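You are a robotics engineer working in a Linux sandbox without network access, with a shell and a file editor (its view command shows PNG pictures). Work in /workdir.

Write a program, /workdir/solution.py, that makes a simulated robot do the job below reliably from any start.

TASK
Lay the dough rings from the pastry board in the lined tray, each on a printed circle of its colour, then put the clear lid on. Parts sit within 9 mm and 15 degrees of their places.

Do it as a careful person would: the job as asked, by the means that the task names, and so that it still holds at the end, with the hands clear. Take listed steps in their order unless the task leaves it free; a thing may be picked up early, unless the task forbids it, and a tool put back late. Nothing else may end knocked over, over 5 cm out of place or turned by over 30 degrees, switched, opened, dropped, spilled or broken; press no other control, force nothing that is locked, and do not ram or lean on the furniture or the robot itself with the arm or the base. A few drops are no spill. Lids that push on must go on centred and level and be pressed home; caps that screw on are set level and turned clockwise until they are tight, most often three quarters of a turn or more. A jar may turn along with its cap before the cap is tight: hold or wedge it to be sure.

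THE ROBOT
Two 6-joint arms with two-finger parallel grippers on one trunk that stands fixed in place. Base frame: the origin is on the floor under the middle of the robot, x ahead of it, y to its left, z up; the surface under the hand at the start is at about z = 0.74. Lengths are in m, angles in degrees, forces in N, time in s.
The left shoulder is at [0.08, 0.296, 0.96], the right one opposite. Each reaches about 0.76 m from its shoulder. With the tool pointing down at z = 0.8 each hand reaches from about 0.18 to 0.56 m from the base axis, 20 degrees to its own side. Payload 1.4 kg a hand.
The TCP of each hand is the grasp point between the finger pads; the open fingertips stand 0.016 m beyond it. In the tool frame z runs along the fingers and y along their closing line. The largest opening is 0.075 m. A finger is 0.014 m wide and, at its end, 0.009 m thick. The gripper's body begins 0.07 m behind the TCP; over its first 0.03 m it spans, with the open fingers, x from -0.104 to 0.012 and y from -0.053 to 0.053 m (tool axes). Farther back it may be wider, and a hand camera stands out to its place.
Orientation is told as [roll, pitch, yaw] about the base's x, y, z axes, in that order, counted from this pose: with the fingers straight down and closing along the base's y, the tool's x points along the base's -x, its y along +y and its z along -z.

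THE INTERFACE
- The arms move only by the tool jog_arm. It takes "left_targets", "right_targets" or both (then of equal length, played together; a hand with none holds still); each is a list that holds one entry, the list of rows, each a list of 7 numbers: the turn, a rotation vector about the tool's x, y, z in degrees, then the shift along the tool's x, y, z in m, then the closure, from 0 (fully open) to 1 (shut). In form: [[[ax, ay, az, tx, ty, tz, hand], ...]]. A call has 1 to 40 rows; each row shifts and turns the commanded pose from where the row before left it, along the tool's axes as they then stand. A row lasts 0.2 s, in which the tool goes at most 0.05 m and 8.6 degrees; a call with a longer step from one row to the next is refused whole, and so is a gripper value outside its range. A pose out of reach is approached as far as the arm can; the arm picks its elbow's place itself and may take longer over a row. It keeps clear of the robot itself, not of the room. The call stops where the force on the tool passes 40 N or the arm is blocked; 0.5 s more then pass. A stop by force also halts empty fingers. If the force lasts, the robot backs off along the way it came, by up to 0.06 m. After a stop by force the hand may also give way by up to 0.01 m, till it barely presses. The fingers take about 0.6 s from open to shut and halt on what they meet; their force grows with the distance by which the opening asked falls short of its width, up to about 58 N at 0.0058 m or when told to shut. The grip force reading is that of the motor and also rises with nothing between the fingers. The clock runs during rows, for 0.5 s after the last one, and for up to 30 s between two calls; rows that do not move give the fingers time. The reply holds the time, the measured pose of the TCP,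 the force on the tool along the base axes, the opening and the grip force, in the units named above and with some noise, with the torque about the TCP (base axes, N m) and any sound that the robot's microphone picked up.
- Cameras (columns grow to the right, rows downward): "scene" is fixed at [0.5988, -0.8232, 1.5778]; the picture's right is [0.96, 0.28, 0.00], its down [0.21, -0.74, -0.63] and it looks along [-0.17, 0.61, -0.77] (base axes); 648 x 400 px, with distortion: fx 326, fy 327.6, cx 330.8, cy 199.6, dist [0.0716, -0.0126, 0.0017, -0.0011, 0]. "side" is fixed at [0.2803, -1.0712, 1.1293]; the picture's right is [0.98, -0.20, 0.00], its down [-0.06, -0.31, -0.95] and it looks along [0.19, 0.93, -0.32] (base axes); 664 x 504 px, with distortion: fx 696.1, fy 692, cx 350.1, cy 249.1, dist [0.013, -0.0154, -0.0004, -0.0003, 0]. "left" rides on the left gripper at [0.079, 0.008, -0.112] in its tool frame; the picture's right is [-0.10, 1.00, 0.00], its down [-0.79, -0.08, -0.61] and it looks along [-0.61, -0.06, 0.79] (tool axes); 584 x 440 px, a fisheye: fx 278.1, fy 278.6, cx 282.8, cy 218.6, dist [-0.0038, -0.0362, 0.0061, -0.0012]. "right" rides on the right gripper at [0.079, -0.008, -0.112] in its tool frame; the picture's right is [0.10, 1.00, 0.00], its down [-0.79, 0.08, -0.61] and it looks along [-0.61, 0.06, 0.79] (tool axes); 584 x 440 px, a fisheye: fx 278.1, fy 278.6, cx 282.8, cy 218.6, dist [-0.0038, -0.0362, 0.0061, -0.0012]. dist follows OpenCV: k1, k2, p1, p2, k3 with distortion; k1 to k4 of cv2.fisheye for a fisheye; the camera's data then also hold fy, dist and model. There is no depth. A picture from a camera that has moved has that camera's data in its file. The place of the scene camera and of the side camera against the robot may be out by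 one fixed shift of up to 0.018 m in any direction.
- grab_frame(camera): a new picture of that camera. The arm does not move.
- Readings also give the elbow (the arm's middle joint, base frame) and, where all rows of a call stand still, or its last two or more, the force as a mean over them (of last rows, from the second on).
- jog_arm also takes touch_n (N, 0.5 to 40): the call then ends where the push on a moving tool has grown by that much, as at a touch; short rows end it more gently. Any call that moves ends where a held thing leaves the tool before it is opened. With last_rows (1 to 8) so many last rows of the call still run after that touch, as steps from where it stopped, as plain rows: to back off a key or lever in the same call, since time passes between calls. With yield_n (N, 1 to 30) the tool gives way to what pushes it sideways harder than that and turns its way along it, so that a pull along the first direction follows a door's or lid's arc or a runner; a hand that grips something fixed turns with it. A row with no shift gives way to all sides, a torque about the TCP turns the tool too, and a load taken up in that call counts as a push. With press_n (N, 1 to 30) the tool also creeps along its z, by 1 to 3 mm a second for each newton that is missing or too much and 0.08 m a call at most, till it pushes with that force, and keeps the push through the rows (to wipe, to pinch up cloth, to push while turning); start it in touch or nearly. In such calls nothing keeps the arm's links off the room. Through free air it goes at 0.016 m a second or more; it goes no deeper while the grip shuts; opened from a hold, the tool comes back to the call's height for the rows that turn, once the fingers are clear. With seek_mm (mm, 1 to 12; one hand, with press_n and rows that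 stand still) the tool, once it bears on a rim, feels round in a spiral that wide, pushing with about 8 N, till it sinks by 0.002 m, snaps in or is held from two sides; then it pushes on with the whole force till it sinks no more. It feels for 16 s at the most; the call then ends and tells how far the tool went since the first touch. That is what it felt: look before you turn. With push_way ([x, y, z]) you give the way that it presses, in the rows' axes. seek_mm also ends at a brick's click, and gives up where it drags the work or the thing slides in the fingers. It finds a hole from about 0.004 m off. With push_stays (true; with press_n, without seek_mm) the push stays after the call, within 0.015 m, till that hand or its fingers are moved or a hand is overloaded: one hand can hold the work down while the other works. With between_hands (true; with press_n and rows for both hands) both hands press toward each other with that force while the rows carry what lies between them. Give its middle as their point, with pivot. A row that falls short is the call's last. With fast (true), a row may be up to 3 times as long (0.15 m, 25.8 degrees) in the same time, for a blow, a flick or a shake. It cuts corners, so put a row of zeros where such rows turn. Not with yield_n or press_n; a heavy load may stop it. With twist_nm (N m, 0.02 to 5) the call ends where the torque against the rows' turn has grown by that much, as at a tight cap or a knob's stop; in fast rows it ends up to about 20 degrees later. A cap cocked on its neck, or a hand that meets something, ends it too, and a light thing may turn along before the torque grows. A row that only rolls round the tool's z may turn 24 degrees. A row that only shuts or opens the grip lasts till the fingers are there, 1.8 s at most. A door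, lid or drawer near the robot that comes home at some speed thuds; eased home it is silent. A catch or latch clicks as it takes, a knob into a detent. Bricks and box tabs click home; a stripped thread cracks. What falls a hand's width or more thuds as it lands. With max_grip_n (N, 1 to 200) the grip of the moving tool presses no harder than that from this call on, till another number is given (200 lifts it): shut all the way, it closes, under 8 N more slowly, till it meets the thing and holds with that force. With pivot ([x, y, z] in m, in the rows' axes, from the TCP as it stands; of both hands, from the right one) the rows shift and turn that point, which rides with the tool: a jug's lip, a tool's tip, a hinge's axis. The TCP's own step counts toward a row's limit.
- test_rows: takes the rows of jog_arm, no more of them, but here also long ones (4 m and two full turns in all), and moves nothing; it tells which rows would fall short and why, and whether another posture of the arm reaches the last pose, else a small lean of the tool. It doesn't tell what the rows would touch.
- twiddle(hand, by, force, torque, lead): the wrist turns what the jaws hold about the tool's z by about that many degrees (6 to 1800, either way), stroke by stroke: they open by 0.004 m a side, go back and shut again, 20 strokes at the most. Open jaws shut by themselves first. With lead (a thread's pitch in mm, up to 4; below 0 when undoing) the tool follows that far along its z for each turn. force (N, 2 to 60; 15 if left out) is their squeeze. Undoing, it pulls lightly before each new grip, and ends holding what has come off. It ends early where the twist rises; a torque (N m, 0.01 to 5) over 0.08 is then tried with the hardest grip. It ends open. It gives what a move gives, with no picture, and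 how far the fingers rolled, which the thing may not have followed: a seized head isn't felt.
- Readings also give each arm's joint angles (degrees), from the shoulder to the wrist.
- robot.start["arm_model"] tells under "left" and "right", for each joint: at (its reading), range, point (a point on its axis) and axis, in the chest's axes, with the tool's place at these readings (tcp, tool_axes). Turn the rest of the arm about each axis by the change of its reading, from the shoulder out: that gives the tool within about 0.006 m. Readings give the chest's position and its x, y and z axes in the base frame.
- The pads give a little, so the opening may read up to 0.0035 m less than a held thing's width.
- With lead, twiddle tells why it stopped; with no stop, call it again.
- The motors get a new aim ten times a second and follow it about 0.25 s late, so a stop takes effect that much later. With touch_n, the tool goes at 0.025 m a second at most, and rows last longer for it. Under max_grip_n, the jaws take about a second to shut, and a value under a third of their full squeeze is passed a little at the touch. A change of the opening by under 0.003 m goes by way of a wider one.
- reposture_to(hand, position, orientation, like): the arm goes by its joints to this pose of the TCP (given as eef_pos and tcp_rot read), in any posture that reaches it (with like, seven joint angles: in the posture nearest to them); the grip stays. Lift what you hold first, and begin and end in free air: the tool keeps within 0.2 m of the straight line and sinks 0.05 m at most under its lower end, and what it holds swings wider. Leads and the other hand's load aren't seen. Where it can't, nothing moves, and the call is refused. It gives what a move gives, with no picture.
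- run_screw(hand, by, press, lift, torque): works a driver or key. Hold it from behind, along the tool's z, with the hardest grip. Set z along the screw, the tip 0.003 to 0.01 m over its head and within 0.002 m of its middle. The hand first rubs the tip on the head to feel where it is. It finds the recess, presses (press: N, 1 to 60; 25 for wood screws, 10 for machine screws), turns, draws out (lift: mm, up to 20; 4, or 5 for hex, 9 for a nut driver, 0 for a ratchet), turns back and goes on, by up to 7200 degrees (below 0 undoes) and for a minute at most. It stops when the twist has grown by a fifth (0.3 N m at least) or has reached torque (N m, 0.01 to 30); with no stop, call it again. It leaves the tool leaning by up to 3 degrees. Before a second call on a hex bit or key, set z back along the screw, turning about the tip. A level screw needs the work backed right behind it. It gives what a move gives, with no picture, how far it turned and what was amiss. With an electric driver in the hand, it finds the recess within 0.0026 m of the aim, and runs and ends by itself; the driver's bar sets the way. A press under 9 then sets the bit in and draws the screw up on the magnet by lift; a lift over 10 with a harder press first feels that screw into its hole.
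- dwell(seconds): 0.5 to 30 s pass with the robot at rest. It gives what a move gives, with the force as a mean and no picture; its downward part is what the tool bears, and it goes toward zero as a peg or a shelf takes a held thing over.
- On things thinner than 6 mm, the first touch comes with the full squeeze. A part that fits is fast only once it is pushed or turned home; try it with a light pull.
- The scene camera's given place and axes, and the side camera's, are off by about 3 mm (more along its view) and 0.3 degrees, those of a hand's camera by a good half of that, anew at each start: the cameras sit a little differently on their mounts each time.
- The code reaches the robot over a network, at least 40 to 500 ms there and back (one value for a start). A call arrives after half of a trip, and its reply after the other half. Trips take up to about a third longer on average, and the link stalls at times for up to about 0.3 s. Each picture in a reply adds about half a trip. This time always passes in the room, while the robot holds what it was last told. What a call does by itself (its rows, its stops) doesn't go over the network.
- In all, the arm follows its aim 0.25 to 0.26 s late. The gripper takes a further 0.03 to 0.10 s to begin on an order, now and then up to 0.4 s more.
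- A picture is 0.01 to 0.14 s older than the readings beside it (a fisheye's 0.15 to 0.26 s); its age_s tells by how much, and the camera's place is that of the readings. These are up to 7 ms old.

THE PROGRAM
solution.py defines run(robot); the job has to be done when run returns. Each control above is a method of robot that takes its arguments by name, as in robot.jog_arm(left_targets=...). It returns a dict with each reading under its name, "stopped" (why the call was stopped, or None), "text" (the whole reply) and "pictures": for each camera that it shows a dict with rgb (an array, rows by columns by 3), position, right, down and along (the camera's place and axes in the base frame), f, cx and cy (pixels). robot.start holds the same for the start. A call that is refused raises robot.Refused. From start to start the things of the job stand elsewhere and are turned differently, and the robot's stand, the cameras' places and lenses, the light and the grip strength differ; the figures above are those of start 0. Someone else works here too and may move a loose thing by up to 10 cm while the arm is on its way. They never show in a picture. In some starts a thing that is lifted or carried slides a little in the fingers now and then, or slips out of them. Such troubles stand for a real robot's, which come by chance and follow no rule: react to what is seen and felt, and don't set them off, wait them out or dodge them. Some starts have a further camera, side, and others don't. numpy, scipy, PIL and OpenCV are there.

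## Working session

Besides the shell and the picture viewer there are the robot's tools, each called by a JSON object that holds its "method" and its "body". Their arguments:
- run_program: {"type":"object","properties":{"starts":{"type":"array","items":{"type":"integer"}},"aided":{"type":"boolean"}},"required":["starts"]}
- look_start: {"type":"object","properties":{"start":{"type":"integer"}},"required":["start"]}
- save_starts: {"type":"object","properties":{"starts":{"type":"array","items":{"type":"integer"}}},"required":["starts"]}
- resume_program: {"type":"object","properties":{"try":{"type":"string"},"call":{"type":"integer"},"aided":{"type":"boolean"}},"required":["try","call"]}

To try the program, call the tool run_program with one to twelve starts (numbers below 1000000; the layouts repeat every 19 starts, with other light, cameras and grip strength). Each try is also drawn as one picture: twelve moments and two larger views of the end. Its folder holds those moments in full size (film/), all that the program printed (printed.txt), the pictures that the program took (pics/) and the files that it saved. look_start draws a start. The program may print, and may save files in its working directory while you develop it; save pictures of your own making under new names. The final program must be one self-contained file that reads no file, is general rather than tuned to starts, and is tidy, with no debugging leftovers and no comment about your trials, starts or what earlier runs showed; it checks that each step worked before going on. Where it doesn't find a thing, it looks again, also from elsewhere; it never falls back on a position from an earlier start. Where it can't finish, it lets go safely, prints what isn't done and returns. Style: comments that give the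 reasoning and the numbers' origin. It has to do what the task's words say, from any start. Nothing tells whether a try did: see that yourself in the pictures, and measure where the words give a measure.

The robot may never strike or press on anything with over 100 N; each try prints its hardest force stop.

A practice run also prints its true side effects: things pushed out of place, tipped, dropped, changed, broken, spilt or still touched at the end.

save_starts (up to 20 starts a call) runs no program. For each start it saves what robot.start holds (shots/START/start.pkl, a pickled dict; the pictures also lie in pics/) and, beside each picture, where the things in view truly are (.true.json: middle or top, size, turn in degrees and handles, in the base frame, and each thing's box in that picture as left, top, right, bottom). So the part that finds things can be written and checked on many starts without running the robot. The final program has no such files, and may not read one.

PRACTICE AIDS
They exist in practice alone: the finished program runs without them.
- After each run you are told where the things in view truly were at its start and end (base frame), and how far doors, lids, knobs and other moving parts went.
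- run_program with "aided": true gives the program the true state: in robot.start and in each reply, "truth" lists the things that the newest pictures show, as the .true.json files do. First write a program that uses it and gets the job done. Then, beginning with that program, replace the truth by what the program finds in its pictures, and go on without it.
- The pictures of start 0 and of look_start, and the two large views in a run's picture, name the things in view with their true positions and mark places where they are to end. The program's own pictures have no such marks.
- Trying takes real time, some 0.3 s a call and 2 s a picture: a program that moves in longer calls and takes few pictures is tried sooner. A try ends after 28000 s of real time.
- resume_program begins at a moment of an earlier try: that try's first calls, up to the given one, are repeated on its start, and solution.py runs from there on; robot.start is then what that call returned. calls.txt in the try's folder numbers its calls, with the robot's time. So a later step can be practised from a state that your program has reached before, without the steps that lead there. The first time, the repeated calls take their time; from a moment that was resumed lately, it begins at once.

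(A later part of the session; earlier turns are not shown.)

```bash
cd /workdir && cat src/c_belief.py src/d_arm.py
```

```text
# ---------------------------------------------------------------- what is known

# An arm's errors, six numbers each: joint offsets; sag per metre of the hand's lever; backlash;
# a wobble that changes as the joints move; the arm's seat and the camera's seat (shift, turn).
OFFSET, SAG, BACKLASH, WOBBLE, SEAT, MOUNT = (slice(6 * k, 6 * k + 6) for k in range(6))
WOBBLE_SIZE = np.array([0.06, 0.08, 0.08, 0.1, 0.1, 0.1]) * DEG
ERROR_MEAN = np.r_[np.zeros(6), np.array([0, 1.8, 0, 2, 2, 0]) * DEG,
                   np.array([-0.14, -0.06, -0.03, -0.06, -0.11, -0.1]) * DEG, np.zeros(18)]
ERROR_SIZE = np.r_[np.full(6, 2.5 * DEG), np.array([0, 1.5, 1.5, 3, 3, 0]) * DEG, np.full(6, 0.05 * DEG), WOBBLE_SIZE,
                   0.012, 0.012, 0.008, np.full(3, 0.8 * DEG), np.full(3, 0.001), np.full(3, 0.2 * DEG)]
TRAY = slice(72, 77)   # x, y, yaw and the circles' two pitches follow both arms' errors in the filter's state


class Ring:
    """A ring that has been seen; its place is kept by the Belief."""

    def __init__(self, colour):
        self.colour = colour
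        self.failures = 0     # tries with it that went wrong
        self.layings = 0      # times that it was set down on a circle
        self.bad_yaws = []    # directions from which a grasp missed it


class Belief:
    """An extended Kalman filter over the arms' errors, the tray's pose and the rings' places."""

    def __init__(self):
        self.state = np.r_[ERROR_MEAN, ERROR_MEAN, 0, 0, 0, CELL_PITCH]
        self.spread = np.diag(np.r_[ERROR_SIZE, ERROR_SIZE, 0, 0, 0, 0.0003, 0.0003] ** 2)
        self.rings = []
        self.cell_colours = None   # None while the tray's place is unknown
        self.tray_hint = None      # where circles were last seen
        self.lost_at = None        # where a ring last went missing
        self.board = None
        self.outermost = COLUMN[1]   # how far to the left rings have lain
        x, y = np.meshgrid(np.arange(0.16, 0.9, 0.004), np.arange(-0.6, 0.7, 0.004))
        self.table_grid = np.stack([x, y, np.full_like(x, BOARD_Z)], -1)
        self.wood = np.zeros(x.shape)

    # -- arms

    @staticmethod
    def part(side):
        return slice(0, 36) if side > 0 else slice(36, 72)

    def joint_errors(self, side, q, last_way):
        """True less read joint angles, and the hand's lever about each joint."""
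        errors = self.state[self.part(side)]
        tool, points, axes = forward(side, q)
        lever = -np.cross(axes, carry(tool, (-0.04, 0, -0.09)) - points)[:, 2]
        return errors[OFFSET] + errors[SAG] * lever + errors[BACKLASH] * last_way + errors[WOBBLE], lever

    def seat(self, side):
        column = pose(np.eye(3), column_of(side))
        return column @ small_pose(self.state[self.part(side)][SEAT]) @ np.linalg.inv(column)

    def tool(self, side, q, last_way):
        """Where the tool truly is at the readings q."""
        return self.seat(side) @ forward(side, q + self.joint_errors(side, q, last_way)[0])[0]

    def readings_for(self, side, tool):
        """The joint readings, backlash aside, at which the tool is truly at this pose (or these like poses)."""
        true = inverse(side, np.linalg.inv(self.seat(side)) @ tool)
        q = np.median(true.reshape(-1, 6), 0) - self.state[self.part(side)][OFFSET]
        return true - self.joint_errors(side, q, 0)[0]

    def mount(self, arm):
        return arm.mount @ small_pose(self.state[self.part(arm.side)][MOUNT])

    def camera(self, arm):
        return self.tool(arm.side, arm.q, arm.last_way) @ self.mount(arm)

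    def camera_motions(self, arm):
        """How the camera turns and shifts (about the base's origin) with each of the arm's errors."""
        errors, lever = self.joint_errors(arm.side, arm.q, arm.last_way)
        _, points, axes = forward(arm.side, arm.q + errors)
        seat, camera = self.seat(arm.side), self.camera(arm)
        axes = axes @ seat[:3, :3].T
        joints = np.c_[axes, np.cross(carry(seat, points), axes)]

        def free(own_axes, about):
            return np.r_[np.c_[np.zeros((3, 3)), own_axes], np.c_[own_axes, np.cross(about, own_axes)]]

        return np.r_[joints, joints * lever[:, None], joints * arm.last_way[:, None], joints,
                     free(np.eye(3), column_of(arm.side)), free(camera[:3, :3].T, camera[:3, 3])]

    def arm_moved(self, side, travel):
        """The wobble forgets its value over some 8 degrees of a joint's travel."""
        index = np.arange(len(self.state))[self.part(side)][WOBBLE]
        keep = np.exp(-(travel + 0.1 * DEG) / (8 * DEG))
        self.state[index] *= keep
        self.spread[index] *= keep[:, None]
        self.spread[:, index] *= keep
        self.spread[index, index] += (1 - keep**2) * WOBBLE_SIZE**2

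    # -- things

    def slot(self, ring):
        return TRAY.stop + 3 * self.rings.index(ring) + np.arange(3)

    def place(self, ring):
        return self.state[self.slot(ring)]

    def loosen(self, index, by):
        self.spread[index, index] += np.square(by)

    def add(self, ring, place, doubt):
        self.rings.append(ring)
        self.state = np.r_[self.state, place]
        self.spread = np.pad(self.spread, (0, 3))
        self.loosen(self.slot(ring), doubt)
        self.outermost = max(self.outermost, place[1])

    def forget(self, ring):
        keep = np.delete(np.arange(len(self.state)), self.slot(ring))
        self.state, self.spread = self.state[keep], self.spread[np.ix_(keep, keep)]
        self.rings.remove(ring)

    def hand_was_at(self, point):
        """Fingers may have nudged what lies near them."""
        for ring in self.rings:
            if np.linalg.norm(self.place(ring) - point) < 0.095:
                self.loosen(self.slot(ring), (0.0015, 0.0015, 0.0002))
        self.loosen(TRAY.start + np.arange(3), (0.0002, 0.0002, 0.001))

    def cells(self):
        x, y, yaw, *pitch = self.state[TRAY]
        return carry(pose(turn(2, yaw), (x, y, TRAY_FLOOR_Z)), np.c_[CELLS * pitch, np.zeros(len(CELLS))])

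    def tray_box(self):
        return self.state[TRAY][:2], self.state[TRAY][2], TRAY_HALF

    def level_at(self, point):
        """Height of what a ring at this place lies on, and whether it is well clear of any step."""
        if self.cell_colours is not None and (inside := -box_distance(point, self.tray_box())) > 0:
            return TRAY_FLOOR_Z, inside > TRAY_WALL + 0.02
        inside = -box_distance(point, self.board) if self.board else -1
        return (BOARD_Z if inside > 0 else TABLE_Z), not -0.03 < inside < 0.01

    def correct(self, rows, misses, noise):
        """The Kalman update for misses = rows @ (truth - state) + noise; gives the step and the new spread."""
        cross = self.spread @ rows.T
        gain = np.linalg.solve(rows @ cross + np.diag(noise**2), cross.T).T
        spread = self.spread - gain @ cross.T
        return gain @ misses, (spread + spread.T) / 2

    def rest_rings(self):
        """Rings on the table and on the board lie at known heights, which ties down the plane."""
        for ring in self.rings:
            place, z = self.place(ring), self.slot(ring)[2]
            level, flat = self.level_at(place)
            miss = level + TUBE_HEIGHT - place[2]
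            if flat and level != TRAY_FLOOR_Z and abs(miss) < 0.002 + 2 * np.sqrt(self.spread[z, z]):
                step, self.spread = self.correct(np.eye(len(self.state))[[z]], np.array([miss]), np.array([0.0007]))
                self.state += step

    # -- pictures

    def predict(self, arm, view, marks):
        """Pixels of the marks (rings, or numbers of cells), their slopes against the state, and their noise."""
        view.camera = self.camera(arm)
        cells, motions = self.cells(), self.camera_motions(arm)
        points = np.array([self.place(m) if isinstance(m, Ring) else cells[m] for m in marks])
        pixels = view.project(points)
        slopes = np.swapaxes(view.project(points[:, None] + 1e-6 * np.eye(3)) - pixels[:, None], 1, 2) / 1e-6
        rows = np.zeros((len(marks), 2, len(self.state)))
        plan = turn(2, self.state[TRAY][2])[:, :2]
        for row, mark, point, slope in zip(rows, marks, points, slopes):
            row[:, self.part(arm.side)] = -slope @ (np.cross(motions[:, :3], point) + motions[:, 3:]).T
            if isinstance(mark, Ring):
                row[:, self.slot(mark)] = slope
            else:
                row[:, TRAY] = slope @ np.c_[np.eye(3)[:, :2], np.cross(UP, point - cells.mean(0)), plan * CELLS[mark]]
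        # A fit is good to a third of a pixel, plus a little for the shape: dough is less true than print.
        shape = np.array([0.0005 if isinstance(m, Ring) else 0.0002 for m in marks])
        noise = np.hypot(0.35, shape * view.focal[0] / np.linalg.norm(points - view.eye, axis=1))
        return pixels, rows.reshape(2 * len(marks), -1), np.repeat(noise, 2)

    def match(self, arm, view, marks, allowed, pixels):
        """Pair marks with found pixels.  The errors of one picture go together, so each likely first pair
        is tried, and the others are added one by one given those before.  Gives {mark's index: pixel's index}."""
        if not allowed.any():
            return {}
        expected, rows, noise = self.predict(arm, view, marks)
        count = np.arange(len(marks))

        def odds(mean, spread, open_pairs):
            blocks = spread.reshape(len(marks), 2, len(marks), 2)[count, :, count] + 1e-9 * np.eye(2)
            miss = pixels - mean.reshape(-1, 1, 2)
            far = np.einsum("mpi,mij,mpj->mp", miss, np.linalg.inv(blocks), miss)
            # Against a stray find, of which there is about one in a picture of 10^5 px.
            log_odds = np.log(1e5 / (2 * np.pi)) - 0.5 * (far + np.log(np.abs(np.linalg.det(blocks)))[:, None])
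            return np.where(open_pairs & (far < 20), log_odds, -np.inf)

        start = expected.ravel(), rows @ self.spread @ rows.T + np.diag(noise**2), allowed
        first = odds(*start)
        best, tried = (0, {}), set()
        for pair in zip(*np.unravel_index(np.argsort(-first, axis=None)[:60], first.shape)):
            if pair in tried:
                continue
            (mean, spread, open_pairs), table, total, pairs = start, first, 0, {}
            while table[pair] > 0:
                total, pairs[pair[0]] = total + table[pair], pair[1]
                own = slice(2 * pair[0], 2 * pair[0] + 2)
                gain = spread[:, own] @ np.linalg.inv(spread[own, own])
                mean, spread = mean + gain @ (pixels[pair[1]] - mean[own]), spread - gain @ spread[own]
                open_pairs = open_pairs.copy()
                open_pairs[pair[0]] = open_pairs[:, pair[1]] = False
                table = odds(mean, spread, open_pairs)
                pair = np.unravel_index(table.argmax(), table.shape)
            tried.update(pairs.items())
            best = max(best, (total, pairs), key=lambda entry: entry[0])
        return best[1]

    def surprise(self, arm, view, marks, pixels):
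        """The squared Mahalanobis distance of the found pixels from the expected ones."""
        if not marks:
            return 0
        expected, rows, noise = self.predict(arm, view, marks)
        miss = (pixels - expected).ravel()
        return miss @ np.linalg.solve(rows @ self.spread @ rows.T + np.diag(noise**2), miss)

    def absorb(self, arm, view, marks, pixels):
        """An iterated update, since the first errors of some degrees are too large for one linear step."""
        if not marks:
            return
        before = self.state.copy()
        for _ in range(3):
            expected, rows, noise = self.predict(arm, view, marks)
            step, spread = self.correct(rows, (np.array(pixels) - expected).ravel() + rows @ (self.state - before), noise)
            self.state = before + step
        self.spread = spread
        view.camera = self.camera(arm)

    def find_tray(self, view, circles, rings):
        """Lay the grid of 5 by 3 cells over the circles (and the rings on them) seen in one picture.
        It counts only if both outer columns and all rows show, else it could be off by a whole cell."""
        points = np.array([view.on_level(f[1], TRAY_FLOOR_Z + lift)[:2] @ (1, 1j)
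                           for finds, lift in ((circles, 0), (rings, TUBE_HEIGHT)) for f in finds])
        if len(points) < 10:
            return False
        colours, grid = np.array([f[0] for f in circles + rings]), (CELLS * CELL_PITCH) @ (1, 1j)
        turned = np.exp(1j * np.arange(-90, 90, 2) * DEG)[:, None, None] * (grid - grid[:, None])
        guesses = (points[:, None, None, None] + turned).reshape(-1, len(grid))
        score = sum(np.maximum(0, 0.015 - np.abs(guesses - point).min(1)) for point in points)
        distance = np.abs(guesses[score.argmax()][:, None] - points)
        cell, find = np.nonzero(distance < 0.015)
        if len(cell) < 10 or np.ptp(CELLS[cell, 0]) < 4 or len(set(CELLS[cell, 1])) < 3:
            return False
        rows = [np.bincount(colours[find[CELLS[cell, 1] == row]]).argmax() for row in (-1, 0, 1)]
        (middle, way), *_ = np.linalg.lstsq(np.c_[np.ones(len(cell)), grid[cell]], points[find], rcond=None)
        if len(set(rows)) < 3 or np.abs(middle + way * grid[cell] - points[find]).mean() > 0.005:
            return False
        self.cell_colours = np.repeat(rows, 5)
        self.state[TRAY][:3] = middle.real, middle.imag, np.angle(way)
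        self.loosen(TRAY.start + np.arange(3), (0.01, 0.01, 0.05))
        return True

    def see(self, arm, view):
        """Take in one picture: the arm's errors, the tray, rings that are new, moved or gone, and the board."""
        rings = view.rings([(ring.colour, self.place(ring)) for ring in self.rings])
        circles = view.circles(rings)
        finds, seen_from = rings + circles, view.camera
        pixels = view.project(np.reshape([f[1] for f in finds], (-1, 3)))
        fresh = self.cell_colours is None and self.find_tray(view, circles, rings)
        marks = list(self.rings) + ([] if self.cell_colours is None else list(range(len(CELLS))))
        kinds = [m.colour if isinstance(m, Ring) else 3 + self.cell_colours[m] for m in marks]
        allowed = np.equal.outer(kinds, [f[0] + 3 * (k >= len(rings)) for k, f in enumerate(finds)])
        # Now and then a joint gives more than the model says, so pairing allows for three times the wobble.
        wobble, usual = np.arange(len(self.state))[self.part(arm.side)][WOBBLE], self.spread.copy()
        self.loosen(wobble, 3 * WOBBLE_SIZE)
        pairs = self.match(arm, view, marks, allowed, pixels)
        paired, paired_pixels = [marks[m] for m in pairs], pixels[list(pairs.values())]
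        self.spread = usual
        if self.surprise(arm, view, paired, paired_pixels) > 20 + 3 * len(pairs):
            self.loosen(wobble, 3 * WOBBLE_SIZE)
        if fresh:   # its place came from this very picture, so it says nothing about the arm
            self.loosen(TRAY.start + np.arange(3), (0.1, 0.1, 0.3))
< truncated 41 characters >ired_pixels)

        shift = view.camera @ np.linalg.inv(seen_from)
        strays = [(k, f[0], carry(shift, f[1]), f[2]) for k, f in enumerate(finds) if k not in pairs.values()]
        stray_circles = [view.on_level(point, TRAY_FLOOR_Z) for k, _, point, _ in strays if k >= len(rings)]
        unseen = {ring: self.place(ring) for k, ring in enumerate(self.rings) if k not in pairs}
        self.sort_out_rings(arm, view, list(unseen), [(*s[1:], pixels[s[0]]) for s in strays if s[0] < len(rings)])
        if self.cell_colours is not None:
            # Circles where there should be none, or several laid rings gone at once: the tray has been moved.
            stray_circles = [c for c in stray_circles if np.linalg.norm(self.cells() - c, axis=1).min() > 0.007]
            gone = [p for ring, p in unseen.items() if box_distance(p, self.tray_box()) < 0
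                    and (ring not in self.rings or np.linalg.norm(self.place(ring) - p) > 0.007)]
            if len(stray_circles) >= 2 or len(gone) >= 3:
                self.cell_colours, self.tray_hint = None, self.cells().mean(0)
        if len(stray_circles) >= 5:
            self.tray_hint = np.median(stray_circles, 0)
        self.map_board(view)

    def sort_out_rings(self, arm, view, unseen, strays):
        """Enter rings that were found where none was expected, and drop those that are plainly gone."""
        new, pixels = [], []
        for colour, point, share, pixel in strays:
            place = view.on_level(point, BOARD_Z + 0.004)
            place = view.on_level(point, self.level_at(place)[0] + TUBE_HEIGHT)
            if share < 0.55 or view.slant(place) > 62 * DEG:
                continue
            near = [ring for ring in self.rings if ring.colour == colour and np.linalg.norm(self.place(ring) - place) < 0.03]
            if any(ring not in unseen for ring in near):
                continue
            # Its size gives the range to 3 per cent: enough to tell one that has fallen on top of others.
            on_top = point[2] - place[2] > 0.003 + 0.035 * (view.eye[2] - place[2])
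            ring = near[0] if near else Ring(colour)
            if near:
                self.forget(ring)
                unseen.remove(ring)
            level_known = self.level_at(place)[1] and self.board and not on_top
            self.add(ring, point if on_top else place, (0.1, 0.1, 0.004 if level_known else 0.007))
            new.append(ring)
            pixels.append(pixel)
        self.absorb(arm, view, new, pixels)
        for ring in unseen:
            dough = view.dough_at(ring.colour, self.place(ring))
            crowded = any(np.linalg.norm(self.place(ring) - self.place(other)) < 0.03 and other.colour == ring.colour
                          for other in self.rings if other is not ring and other not in unseen)
            if crowded or dough is not None and dough < 0.15 and view.slant(self.place(ring)) < 55 * DEG:
                self.lost_at = self.place(ring)
                self.forget(ring)

    def map_board(self, view):
        """Keep a plan of where wood shows, newer pictures counting more, and box its largest patch."""
        bare = view.clear * (cv2.dilate(np.max(view.dough, 0), np.ones((5, 5))) < 0.5)
        weight = 0.5 * view.sample(bare, self.table_grid) * (view.slant(self.table_grid) < 55 * DEG)
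        self.wood += weight * (view.sample(view.wood, self.table_grid) - self.wood)
        patch = cv2.morphologyEx((self.wood > 0.45).astype(np.uint8), cv2.MORPH_OPEN, np.ones((3, 3)))
        _, labels, stats, _ = cv2.connectedComponentsWithStats(patch)
        areas = stats[1:, cv2.CC_STAT_AREA]
        if len(areas) and areas.max() > 1000:   # 13 cm square, in cells of 4 mm
            middle, sides, angle = cv2.minAreaRect(self.table_grid[labels == areas.argmax() + 1][:, :2].astype(np.float32))
            self.board = np.array(middle), angle * DEG, np.array(sides) / 2


# ---------------------------------------------------------------- arms

# By how much the command must lead each joint, in degrees: a constant, a part by the way it turns (its
# friction), and both again per metre of the hand's lever beyond the usual.  These are starting values.
LEAD = np.array([[0, -0.1, -0.1, 0.05, 0, 0], [0.3, 1.3, 0.85, 0.6, 0.55, 0.57], [0] * 6, [0, 2, 0, 3, 0, 0]]).T * DEG
LEAD_DOUBT = np.array([0.15, 0.12, 1.0, 1.0]) * DEG
USUAL_LEVER = np.array([0, 0.35, 0.25, 0.05, 0, 0])
STICKING = np.array([0.1, 0.18, 0.2, 0.18, 0.14, 0.14]) * DEG   # scatter of where a joint comes to rest
GIVE = np.array([0, 1.0, 1.0, 6.5, 6.5, 0]) * DEG   # how far a joint yields to a load's N m
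LID_WEIGHT = 3.3  # N, by the force reading
GENTLE_GRIP = 8   # N: a ring weighs about 0.2 N, and dough is soft
LID_GRIP = 40     # N: enough to keep the wide lid from swinging about the jaws


class Setback(Exception):
    """A step did not work out; the job goes on from a new look."""


def camera_pose(picture):
    axes = np.stack([picture["right"], picture["down"], picture["along"]], 1)
    return pose(Rotation.from_matrix(axes).as_matrix(), picture["position"])


class Arm:
    """Moves one arm to true poses, and looks through its camera."""

    def __init__(self, robot, hand, belief):
        self.robot, self.hand, self.belief = robot, hand, belief
        self.side = 1 if hand == "right" else -1
        self.command = self.read_pose(robot.start)   # rows are steps from the commanded pose, so it is tracked
        self.command_known = False
        self.q, self.last_way = inverse(self.side, self.command), np.zeros(6)
        self.opening, self.closure, self.load = robot.start[hand + "_opening"], 0.0, 0.0
        picture = robot.start["pictures"].get(hand) or self.picture()
        self.mount = np.linalg.inv(self.command) @ camera_pose(picture)
        self.greys = [grey_of(picture["rgb"])]
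        self.lead, self.lead_spread = LEAD.copy(), np.tile(np.diag(LEAD_DOUBT**2), (6, 1, 1))

    @property
    def tool(self):
        return self.belief.tool(self.side, self.q, self.last_way)

    def read_pose(self, reply):
        turned = Rotation.from_euler("xyz", reply[self.hand + "_tcp_rot"], degrees=True).as_matrix()
        return pose(turned @ heading(0, 0), reply[self.hand + "_eef_pos"])

    def note(self, q):
        """Take new joint readings; a joint that moved has its backlash on the side of its command."""
        travel = np.abs(q - self.q)
        pull = np.clip((inverse(self.side, self.command) + self.droop(q) - q) / (0.1 * DEG), -1, 1)
        self.last_way = np.where(travel > 0.15 * DEG, pull, self.last_way)
        self.belief.arm_moved(self.side, travel)
        self.q = q

    def read(self, reply):
        self.opening = reply[self.hand + "_opening"]
        joints = np.delete(reply[self.hand + "_joint angles"], 2) * DEG
        self.note(joints_near(self.side, self.read_pose(reply), joints))

    def fix_command(self):
        """After a stop the command is only roughly known; a move by the joints to that pose makes it exact."""
        if self.command_known:
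            return
        angles = Rotation.from_matrix(self.command[:3, :3] @ heading(0, 0)).as_euler("xyz", degrees=True)
        try:
            self.read(self.robot.reposture_to(hand=self.hand, position=self.command[:3, 3].tolist(), orientation=angles.tolist()))
            self.command_known = True
        except self.robot.Refused:
            pass   # too near something; it is tried again before the next journey

    def picture(self):
        return self.robot.grab_frame(camera=self.hand)["pictures"][self.hand]

    def view(self):
        """A new picture, without the parts that the gripper covers."""
        for _ in range(4):   # a picture is older than its pose, so the arm has to be at rest
            before, picture = forward(self.side, self.q)[0], self.picture()
            tool = camera_pose(picture) @ np.linalg.inv(self.mount)
            self.note(joints_near(self.side, tool, self.q))
            rotation, shift = difference(before, tool)
            if np.linalg.norm(shift) < 0.002 and np.linalg.norm(rotation) < 0.4 * DEG:
                break
            self.read(self.robot.dwell(seconds=0.5))
        camera = self.belief.camera(self)
        if camera[2, 3] > TABLE_Z + 0.25:   # from lower down, board or paper would fill the view
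            self.greys.append(grey_of(picture["rgb"]))
        view = View(picture, np.median(self.greys, 0), camera)
        for part in (*finger_points(self.opening), BODY_POINTS):
            view.hide(carry(self.tool, part))
        return view

    def send(self, rows, **options):
        try:
            reply = self.robot.jog_arm(**{self.hand + "_targets": [rows]}, **options)
            trouble = reply["stopped"] or next((key for key in reply if "out of reach" in key), None)
        except self.robot.Refused as refusal:
            reply, trouble = self.robot.dwell(seconds=0.5), refusal
        self.read(reply)
        if trouble:
            self.command, self.command_known = self.read_pose(reply), False
            raise Setback(f"the {self.hand} arm stopped: {trouble}")

    def set_opening(self, opening):
        self.closure = float(np.clip(1 - opening / FULL_OPENING, 0, 1))

    def grip(self, opening, force=GENTLE_GRIP):
        self.set_opening(opening)
        self.send([[0.0] * 6 + [self.closure]] * 2, max_grip_n=force)

    def lead_terms(self, q, way):
        lever = self.belief.joint_errors(self.side, q, 0)[1] - USUAL_LEVER
        return np.stack([np.ones(6), way, lever, way * lever], 1)

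    def droop(self, q):
        """How far the load pulls each joint from its command."""
        tool, points, axes = forward(self.side, q)
        return -self.load * GIVE * np.cross(axes, tool[:3, 3] - points)[:, 2]

    def learn_lead(self, way, moved):
        """Refine each moved joint's lead from where it came to rest (recursive least squares)."""
        lag, terms = inverse(self.side, self.command) + self.droop(self.q) - self.q, self.lead_terms(self.q, way)
        if self.q[2] < STRAIGHT_ELBOW + 25 * DEG:   # there the command's share of each joint is uncertain
            moved = moved & (1, 0, 0, 0, 1, 1)
        for j in np.flatnonzero(moved):
            self.lead_spread[j] += np.diag((0.1 * LEAD_DOUBT) ** 2)
            cross = self.lead_spread[j] @ terms[j]
            gain = cross / (terms[j] @ cross + STICKING[j] ** 2)
            self.lead[j] += gain * np.clip(lag[j] - self.lead[j] @ terms[j], -3 * STICKING[j], 3 * STICKING[j])
            self.lead_spread[j] -= np.outer(gain, cross)

    def follow(self, path, free=True):
        """Lead the joints along a path of readings (backlash aside).

        Friction holds a joint until its command is up to 1.5 degrees ahead, a centimetre or two at the
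        hand.  So each command leads by that much, changing sides a row before its joint turns back;
        the command of a joint that is to stay sits in the middle, where it can't creep.
        """
        backlash = self.belief.state[self.belief.part(self.side)][BACKLASH]
        stations, ways, way = [self.q + backlash * self.last_way], [], np.zeros(6)
        for q in path:
            step = q - stations[-1]
            moving = (step * way > 0) | (np.abs(step) > 0.08 * DEG)
            way = np.where(moving, np.sign(step), way)
            stations.append(np.where(moving, q, stations[-1]))
            ways.append(way)
        rows, commands, last = [], [self.command], inverse(self.side, self.command)
        for q, ahead in zip(stations, ways + [way]):
            lead = (self.lead * self.lead_terms(q, ahead)).sum(1) - backlash * np.where(ahead, ahead, self.last_way)
            q = np.clip(q + lead - self.droop(q), JOINT_LOW, JOINT_HIGH)
            rotation, shift = difference(commands[-1], forward(self.side, q)[0])
            # A row may go 0.05 m and 8.6 degrees.
            count = 1 + int(max(np.linalg.norm(shift) / 0.044, np.linalg.norm(rotation) / (7.5 * DEG)))
            for k in range(1, count + 1):
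                commands.append(forward(self.side, last + (q - last) * k / count)[0])
                rotation, shift = difference(*commands[-2:])
                rows.append([*map(float, rotation / DEG), *map(float, shift), self.closure])
            last = q
        rows.append([0.0] * 6 + [self.closure])   # lets the arm come to rest before it is read
        for first in range(0, len(rows), 40):
            self.command = commands[min(first + 40, len(commands) - 1)]
            self.send(rows[first:first + 40])
        if free and self.command_known:
            self.learn_lead(way, (stations[-1] - stations[max(len(stations) - 5, 0)]) * way > 0.3 * DEG)

    def go(self, *goals, stride=0.028, free=True):
        """Go through true tool poses, easing in and out of each; stride is the mean length of a row."""
        path, here = [], self.tool
        for goal in goals:
            rotation, shift = difference(here, goal)
            count = 2 + int(max(np.linalg.norm(shift) / stride, np.linalg.norm(rotation) / (4.5 * DEG)))
            for share in (1 - np.cos(np.linspace(0, np.pi, count + 1)[1:])) / 2:
                path.append(self.belief.readings_for(self.side, between(self.side, here, goal, share)))
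            here = goal
        self.follow(path, free)

    def trim(self, goal, points=(GRASP,), across=0.0015, height=0.003):
        """Bring points of the tool to where `goal` has them.  Every joint that moves stops a little off,
        so only those are moved that gain more than they risk: mostly the wrist's.  Gives the miss in plan."""
        points, weights = np.array(points), np.array([1, 1, across / height])
        for tries_left in range(4, -1, -1):
            at = carry(self.tool, points)
            miss = (carry(goal, points) - at) * weights
            if not tries_left or max(np.linalg.norm(miss[:, :2], axis=1).max(), np.abs(miss[:, 2]).max()) < across:
                break
            _, pivots, axes = forward(self.side, self.q)
            slopes = (np.cross(axes[:, None], at - pivots[:, None]) * weights).reshape(6, -1).T
            choices = []
            for used in itertools.product((0, 1), repeat=6):
                part = slopes * used
                stay = len(points) * (0.0004 / DEG) ** 2   # a degree of turning counts like 0.4 mm of miss
                step = np.linalg.solve(part.T @ part + stay * np.eye(6), part.T @ miss.ravel())
                left = np.square(miss.ravel() - part @ step).sum() + stay * step @ step + np.square(part * STICKING).sum()
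                choices.append((left, used, step))
            _, used, step = min(choices, key=lambda choice: choice[0])
            if not any(used):
                break
            start = self.q + self.belief.state[self.belief.part(self.side)][BACKLASH] * self.last_way
            self.follow([start + 0.7 * step, start + step])
        return np.linalg.norm(miss[:, :2], axis=1).max()
```

```bash
cd /workdir && cat src/e_planner.py && cat dev/wrap.py dev/lib.py dev/paper.py
```

```text
# ---------------------------------------------------------------- choosing grasps

# Beyond 46 degrees of tilt the camera would meet the table; yaws count from the arm's own direction.
TILTS = np.r_[-30:31:6, 34:47:3] * DEG
YAWS = np.arange(-72, 73, 6) * DEG
CARRY_Z = TRAY_TOP_Z + 0.04   # a carried ring clears the tray's rim by 3 cm
NO_WAY = 1e3


class Grasps:
    """Every tilt and yaw with which one arm could hold a ring at one place, and what speaks against each."""

    def __init__(self, belief, arm, point, but=None):
        reach = point - column_of(arm.side)
        yaws = np.arctan2(reach[1], reach[0]) + YAWS
        self.rotations = heading(yaws, TILTS[:, None])
        tools = aim(point, self.rotations)
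        self.cost = reach_cost(belief, arm, tools)
        self.cost += ((TILTS[:, None] - 12 * DEG) / (25 * DEG)) ** 2 + (YAWS / (60 * DEG)) ** 2
        for yaw in but.bad_yaws if but else ():
            self.cost += 3 * ramp(np.abs(yaws - yaw), 30 * DEG, 0)
        self.room = np.zeros(self.cost.shape)
        if (able := self.cost < NO_WAY).any():
            self.room[able], crowding = room_for_hand(belief, arm, tools[able], 2 * RING_RADIUS + 0.008, point[2], but)
            self.cost[able] += crowding
        self.by_tilt = self.cost.min(1)

    def best(self, tilt_costs):
        """The best grasp given a further cost for each tilt: its cost, tool axes and opening."""
        cost = self.cost + tilt_costs[:, None]
        index = np.unravel_index(cost.argmin(), cost.shape)
        # The room beside each finger is shared between its inner and its outer face.
        gap = np.clip((self.room[index] + 0.004) / 2, 0.0035, 0.011)
        return cost[index], self.rotations[index], 2 * (RING_RADIUS + gap)


def tilt_change_cost(tilts, held_at):
    """A ring set down at another tilt than it was taken with lands on its edge; a few degrees do no harm."""
    change = np.abs(tilts - held_at)
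    return np.where(change < 10 * DEG, (change / (4 * DEG)) ** 2, NO_WAY)


def reach_cost(belief, arm, tools):
    """The joints need room for the command's lead, down there and above; a near straight elbow steers badly."""
    low, high = (belief.readings_for(arm.side, raised(tools, by)) for by in (-0.003, 0.06))
    margin = np.minimum(np.minimum(low, high) - JOINT_LOW, JOINT_HIGH - np.maximum(low, high)).min(-1)
    bend = low[..., 2] + belief.state[belief.part(arm.side)][OFFSET][2] - STRAIGHT_ELBOW
    cost = 2 * ramp(margin, 8 * DEG, 0) ** 2 + 5 * ramp(bend, 35 * DEG, 8 * DEG) ** 2
    cost += 3 * ramp(low[..., 0], 50 * DEG, 65 * DEG) ** 2   # across the trunk
    return np.where((margin > 1.5 * DEG) & (bend > 9 * DEG) & (low[..., 0] < 65 * DEG), cost, NO_WAY)


def way_to_draw(belief, arm, ring):
    """How an arm can draw a ring nearer that lies too far out for a grasp: (cost, first pose, last pose) or None.

    Rolled a quarter turn, the camera is beside the hand and no longer under it, so the hand can lie
    flatter and reaches 7 cm farther.  The shut fingertips rest in the ring's hole, 10 mm over its
    middle, and the hand straightens up as it comes in, to pass over the board.
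    """
    place, column = belief.place(ring), column_of(arm.side)
    tilts, rolls = np.arange(40, 67, 2) * DEG, np.array([[-90], [90]]) * DEG

    def cost_of(tools):
        return reach_cost(belief, arm, tools) + room_for_hand(belief, arm, tools, 0, place[2], ring)[1]

    def hand_at(point):
        """The best pose for each way of rolling."""
        tools = aim(point + 0.01 * UP, heading(np.arctan2(*(point - column)[1::-1]), tilts, rolls), FINGERTIP)
        return tools[(0, 1), cost_of(tools).argmin(1)]

    firsts, ways = hand_at(place), []
    if cost_of(firsts).min() >= NO_WAY:
        return None
    for angle, length in itertools.product(np.arange(-75, 76, 15) * DEG, (0.03, 0.05, 0.07, 0.1)):
        end = place - length * turn(2, angle) @ unit((place - column) * (1, 1, 0))
        if room_at(belief, np.linspace(place, end, 8)[2:] - 0.004 * UP, place[2], ring).min() < RING_RADIUS + 0.006:
            continue
        # A stroke that leaves it still too far out counts by how far, as another can follow.
        after = min(Grasps(belief, arm, end, ring).cost.min(), 12 + 100 * max(np.linalg.norm((end - column)[:2]) - 0.64, 0))
        for first, last in zip(firsts, hand_at(end)):
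            along = np.array([between(arm.side, first, last, share) for share in np.linspace(0, 1, 5)])
            ways.append((cost_of(along).max() + after + 15 * length + 3 * angle**2, first, last))
    return min((way for way in ways if way[0] < NO_WAY), key=lambda way: way[0], default=None)


def room_at(belief, points, waist, but=None):
    """About how far each point is from the things that stand higher than a ring lying with its middle at `waist`."""
    z, room = points[..., 2], np.full(points.shape[:-1], 0.05)
    middle = points.reshape(-1, 3).mean(0)
    for ring in belief.rings:
        place = belief.place(ring)
        if ring is not but and place[2] > waist - 0.013 and np.linalg.norm(place - middle) < 0.25:
            beside = np.linalg.norm(points[..., :2] - place[:2], axis=-1) - RING_RADIUS
            room = np.minimum(room, np.maximum(beside, z - place[2] - TUBE_HEIGHT))
    if belief.board and waist < BOARD_Z + 0.002:
        room = np.minimum(room, np.maximum(box_distance(points, belief.board), z - BOARD_Z))
    if belief.cell_colours is not None:
        outside = box_distance(points, belief.tray_box())
        off_slope = 0.5 * (z - TRAY_FLOOR_Z) - 0.87 * (outside + TRAY_WALL)   # its walls rise at 60 degrees
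        room = np.minimum(room, np.max([outside, z - TRAY_TOP_Z, off_slope], 0))
    return room


def room_for_hand(belief, arm, tools, opening, waist, but=None):
    """The fingers' room at each tool pose, and a cost for all parts of the hand that come near something."""
    fingers = carry(tools, finger_points(opening).reshape(-1, 3))
    bulk = carry(tools, np.r_[BODY_POINTS, arm.mount[:3, 3] + CAMERA_CUBE])
    finger_room = room_at(belief, fingers, waist, but).min(-1)
    bulk_room = np.minimum(room_at(belief, bulk, waist, but), bulk[..., 2] - waist + TUBE_HEIGHT).min(-1)
    hand = np.concatenate([fingers, bulk], -2)
    # The robot's own deck ends at x = 0.15 and z = 0.85, and the arms stand on it in columns 7 cm in radius.
    own_room = np.minimum(np.maximum(hand[..., 0] - 0.15, hand[..., 2] - 0.83),
                          np.linalg.norm(np.abs(hand[..., :2]) - COLUMN[:2], axis=-1) - 0.07).min(-1)
    # A wall may stand a hand's width beyond the outermost ring; the cameras can't tell how near.
    wall_room = belief.outermost + 0.08 - hand[..., 1].max(-1)
    cost = (np.maximum(0.008 - finger_room, 0) / 0.0035) ** 2 + (np.maximum(0.018 - bulk_room, 0) / 0.006) ** 2
    cost += (np.maximum(0.035 - own_room, 0) / 0.008) ** 2 + (np.maximum(0.02 - wall_room, 0) / 0.01) ** 2
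    return finger_room, np.where((bulk_room > 0.001) & (own_room > 0.012), cost, NO_WAY)


# ================= development logging (not part of the final program)
import pickle, time, traceback
LOG=[]; EV=[]
np.set_printoptions(precision=1,suppress=True,linewidth=220)
class Rec:
    def __init__(s,r): s._r=r; s.start=r.start; s.Refused=r.Refused; s.t=0; s.truth=r.start.get('truth'); s.n=0
    def __getattr__(s,n):
        f=getattr(s._r,n)
        def call(**k):
            r=f(**k); s.n+=1; s.t=r.get('time_s',s.t); s.last=r
            if r.get('truth'): s.truth=r['truth']
            LOG.append((n,k,r)); return r
        return call
def ev(*a): EV.append(' '.join(['%3d %5.0f'%(ROB.n,ROB.t),*map(str,a)]))
def _patch():
    see,match,pick,lay,trim,follow,chk,grip,plan=Belief.see,Belief.match,Job.pick,Job.lay,Arm.trim,Arm.follow,HeldRing.find_in,Arm.grip,Job.plan
    info={}
    def match2(s,*a):
        r=match(s,*a); info['m']=(len(r),len(a[-1])); return r
    def see2(s,arm,view):
        T0=arm.tool; old={r:s.place(r) for r in s.rings}; info['m']=None
        SNAP.append(dict(n=ROB.n,hand=arm.hand,q=arm.q.copy(),way=arm.last_way.copy(),opening=arm.opening,cam0=view.camera,grey=np.median(arm.greys,0),rings=[(r.colour,s.place(r)) for r in s.rings],clear=np.packbits(view.clear>0)))
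        see(s,arm,view); SNAP[-1].update(cam=view.camera,tool=arm.tool,cells=s.cells(),board=s.board)
        ch=['+%d%s'%(r.colour,(s.place(r)*1000).round()) for r in s.rings if r not in old]+['-%d%s'%(r.colour,(p*1000).round()) for r,p in old.items() if r not in s.rings]+['~%d%s'%(r.colour,(s.place(r)-p)*1000) for r,p in old.items() if r in s.rings and np.linalg.norm(s.place(r)-p)>.003 and len(SNAP)>11]
        ev('  see',arm.hand[0],info['m'],len(s.rings),'T' if s.cell_colours is not None else '-',(arm.tool[:3,3]-T0[:3,3])*1000,*ch)
    def pick2(s,arm,ring,tc):
        g=Grasps(s.belief,arm,s.belief.place(ring),ring); c,R,o=g.best(tc)
        ev('PICK',arm.hand,COLOURS[ring.colour],(s.belief.place(ring)*1000).round(),'cost %.1f'%c,'yaw/tilt',round(np.arctan2(-R[0,1],R[1,1])/DEG),round(np.arctan2(-R[2,0],-R[2,2])/DEG),'open %.0f'%(o*1000)); pick(s,arm,ring,tc); ev('  held',s.held.middle*1000,'%.0f'%(s.held.tilt/DEG))
    def lay2(s,target):
        h=s.held; c,R,o=Grasps(s.belief,h.arm,target()).best(tilt_change_cost(TILTS,h.tilt))
        ev('LAY',(target()*1000).round(),'cost %.1f'%c,'yaw/tilt',round(np.arctan2(-R[0,1],R[1,1])/DEG),round(np.arctan2(-R[2,0],-R[2,2])/DEG),'open %.0f'%(o*1000)); lay(s,target)
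        ev('  laid off',(s.belief.place(h.ring)-target())*1000 if h.ring in s.belief.rings else 'lost')
    def trim2(s,goal,points=(GRASP,),**k):
        m=lambda:(carry(s.tool,np.array(points))-carry(goal,np.array(points))).ravel()*1000
        a=m(); n=ROB.n; r=trim(s,goal,points,**k); ev('  trim',a,'->',m(),ROB.n-n); return r
    def follow2(s,path,free=True):
        q0=s.q.copy(); follow(s,path,free)
        if not len(path): return
        bl=s.belief.state[s.belief.part(s.side)][BACKLASH]
        MOVES.append(dict(n=ROB.n,hand=s.hand,q0=q0,q=s.q.copy(),goal=path[-1],cmd=inverse(s.side,s.command),miss=s.q+bl*s.last_way-path[-1],free=free,rows=len(path),way=s.last_way.copy()))
    def chk2(s,view):
        h=s; m=h.middle.copy(); T=h.arm.tool; c=view.clear; view.clear=np.ones_like(c); f=view.fit_ring(h.ring.colour,carry(T,m),T[:3,:3]@h.axis); view.clear=c
        chk(s,view); ev('  inhand',(carry(np.linalg.inv(T),f[0])*1000,round(f[1],2)) if f else None,'->',h.middle*1000)
    def grip2(s,*a,**k):
        grip(s,*a,**k); ev('  grip',s.opening,ROB.last[s.hand+'_grip_force'],'at',carry(s.tool,GRASP)*1000)
    def plan2(s,rings):
        t=time.process_time(); r=plan(s,rings); ev('plan',len(rings),'%.1fs'%(time.process_time()-t),r and '%.1f'%r[0]); return r
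    Belief.see,Belief.match,Job.pick,Job.lay,Arm.trim,Arm.follow,HeldRing.find_in,Arm.grip,Job.plan=see2,match2,pick2,lay2,trim2,follow2,chk2,grip2,plan2
SNAP=[]; MOVES=[]
_run=run
def run(robot):
    global ROB
    ROB=Rec(robot); _patch()
    try: _run(ROB)
    except Exception: EV.append(traceback.format_exc()); print(traceback.format_exc()[-1500:])
    finally:
        open('events.txt','w').write('\n'.join(EV)+'\n')
        for n,k,r in LOG:
            for p in r.get('pictures',{}).values(): p['rgb']=cv2.imencode('.png',p['rgb'])[1]
        pickle.dump(dict(start=robot.start,log=LOG,snap=SNAP,moves=MOVES),open('log.pkl','wb'))
_fl=View.fit_lid
def _fl2(s,lid,doubt):
    r=_fl(s,lid,doubt); ev('  fitlid',*((r[:3,3]*1000,Rotation.from_matrix(r[:3,:3]).as_rotvec()/DEG,'change',difference(lid,r)[1]*1000,difference(lid,r)[0]/DEG) if r is not None else ('none',))); return r
View.fit_lid=_fl2
_dn=Job.draw_nearer
def _dn2(s,arm,ring,a,b):
    ev('DRAW',arm.hand,s.belief.place(ring)*1000,'to',carry(b,FINGERTIP)*1000,Rotation.from_matrix(a[:3,:3]).as_euler('ZYZ',degrees=True),Rotation.from_matrix(b[:3,:3]).as_euler('ZYZ',degrees=True),s.belief.readings_for(arm.side,a)/DEG)
    _dn(s,arm,ring,a,b); ev('  drawn',s.belief.place(ring)*1000 if ring in s.belief.rings else 'lost')
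Job.draw_nearer=_dn2
def attempt(action,*a):
    try: action(*a); return True
    except Setback as e: ev('SETBACK',e); print('%.0f'%ROB.t,'Setback:',str(e)[:110]); return False
_ls=Job.lid_sits
def _ls2(s,lid):
    r=_ls(s,lid); a,b=difference(s.lid_seat(lid),lid); ev('LIDSITS',r,b*1000,a/DEG); return r
Job.lid_sits=_ls2
_sv=Job.survey
def _sv2(s): ev('SURVEY'); _sv(s); ev('  board',s.belief.board,'tray',s.belief.state[TRAY]*1000)
Job.survey=_sv2
_fl3=Job.find_lid
def _fl4(s):
    if not s.lid_tries and s.lid_at is None: ev('OFFS',*[(lambda d:(d[np.linalg.norm(d,axis=1).argmin()]*1000).round().astype(int))(s.belief.place(r)-s.belief.cells()-TUBE_HEIGHT*UP) for r in s.belief.rings])
    return _fl3(s)
Job.find_lid=_fl4
import sys,pickle,time,glob
exec(''.join(open(f).read() for f in sorted(glob.glob('/workdir/src/[a-z]_*.py'))))
np.set_printoptions(precision=2,suppress=True,linewidth=220)
def loadrun(run):
    L=pickle.load(open(f'/workdir/runs/{run}/log.pkl','rb'))
    return L
def pic(L,n):
    while L['log'][n-1][0]!='grab_frame': n-=1
    r=L['log'][n-1][2]; p=dict(list(r['pictures'].values())[0]); p['rgb']=cv2.imdecode(p['rgb'],1); return p
def snapview(L,s,final=True):
    p=pic(L,s['n']); v=View(p,s['grey'],s['cam' if final else 'cam0']); v.clear=np.unpackbits(s['clear'])[:v.clear.size].reshape(v.clear.shape).astype(np.float32); v.rgb=p['rgb']; return v
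def show(ims,name='a',per=3,scale=1):
    ims=list(ims)
    while len(ims)%per and len(ims)>per: ims.append(0*ims[0])
    m=np.vstack([np.hstack(ims[i:i+per]) for i in range(0,len(ims),per)])[...,::-1]
    cv2.imwrite(f'/workdir/view/{name}.png',cv2.resize(m,None,fx=scale,fy=scale,interpolation=cv2.INTER_AREA if scale<1 else cv2.INTER_CUBIC))
from lib import *
LAY=pickle.load(open('layouts.pkl','rb'))
class R: pass
def board_for(l):
    P=np.array([p for c,p in l['rings']]); on=P[:,2]>.752; best=None
    tx,ty=l['tray'][0][:2]
    for x in np.arange(.25,.65,.004):
        for y in np.arange(ty+.282,ty+.36,.004):
            d=box_distance(P,(np.array([x,y]),0,np.array([.15,.15])))
            s=min((-d[on]).min()+.005,(d[~on]-.026).min(),0.004)-.02*abs(x-(tx-.05))-.02*abs(y-ty-.30)
            if best is None or s>best[0]: best=s,(np.array([x,y]),0.,np.array([.15,.15]))
    return best[1]
def yt(Rm): return round(np.arctan2(-Rm[0,1],Rm[1,1])/DEG),round(np.arctan2(-Rm[2,0],-Rm[2,2])/DEG)
def sim(i,verbose):
    l=LAY[i]; r=R(); r.start=pickle.load(open(f'/workdir/shots/{i}/start.pkl','rb')); job=Job(r); B=job.belief
    B.cell_colours=np.repeat([2,1,0],5); B.state[TRAY][:3]=*l['tray'][0][:2],(l['tray'][1]+90)*DEG; B.board=board_for(l)
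    for c,p in l['rings']: B.add(Ring(c),np.array(p),.001)
    out=[]; 
    for k in range(45):
        t=time.time(); m=job.plan(job.loose_rings())
        if m is None: break
        f=m[2]; ring=m[1]; p=B.place(ring); arm=f.args[0]; job.active=arm
        if f.func.__name__=='draw_nearer':
            q=carry(f.args[3],FINGERTIP)*(1,1,0)+p[2]*UP; c=way_to_draw(B,arm,ring)[0]
            out.append((c,f'D{arm.hand[0]} {(p[:2]*1000).round()}->{(q[:2]*1000).round()} {c:.1f} tilt {np.arccos(-f.args[2][2,2])/DEG:.0f} q3 {B.readings_for(arm.side,f.args[2])[2]/DEG:.0f}','D'))
            B.forget(ring)
        else:
            _,_,tc,cell,place=f.args; g=Grasps(B,arm,p,ring); c,Rm,o=g.best(tc); tilt=np.arctan2(-Rm[2,0],-Rm[2,2]); c1=c-tc[np.abs(TILTS-tilt).argmin()]
            B.forget(ring); q=place if cell is None else job.seat_of(cell)
            c2,R2,o2=Grasps(B,arm,q).best(tilt_change_cost(TILTS,tilt))
            out.append((max(c1,c2),f'{arm.hand[0]} {(p[:2]*1000).round()} {c1:.1f}{yt(Rm)} q3 {B.readings_for(arm.side,aim(p,Rm))[2]/DEG:.0f} -> {cell} {(q[:2]*1000).round()} {c2:.1f}{yt(R2)}','R' if cell is None else 'L'))
        B.add(ring,q,.001)
    print(i,''.join(o[2] for o in out),'left',[(B.place(r)[:2]*1000).round() for r in job.loose_rings()],'board',B.board[0])
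    for c,s,_ in out:
        if c>verbose or s[0]=='D': print('     ',s)
if __name__=='__main__':
    for i in map(int,sys.argv[2:]): sim(i,float(sys.argv[1]))
```

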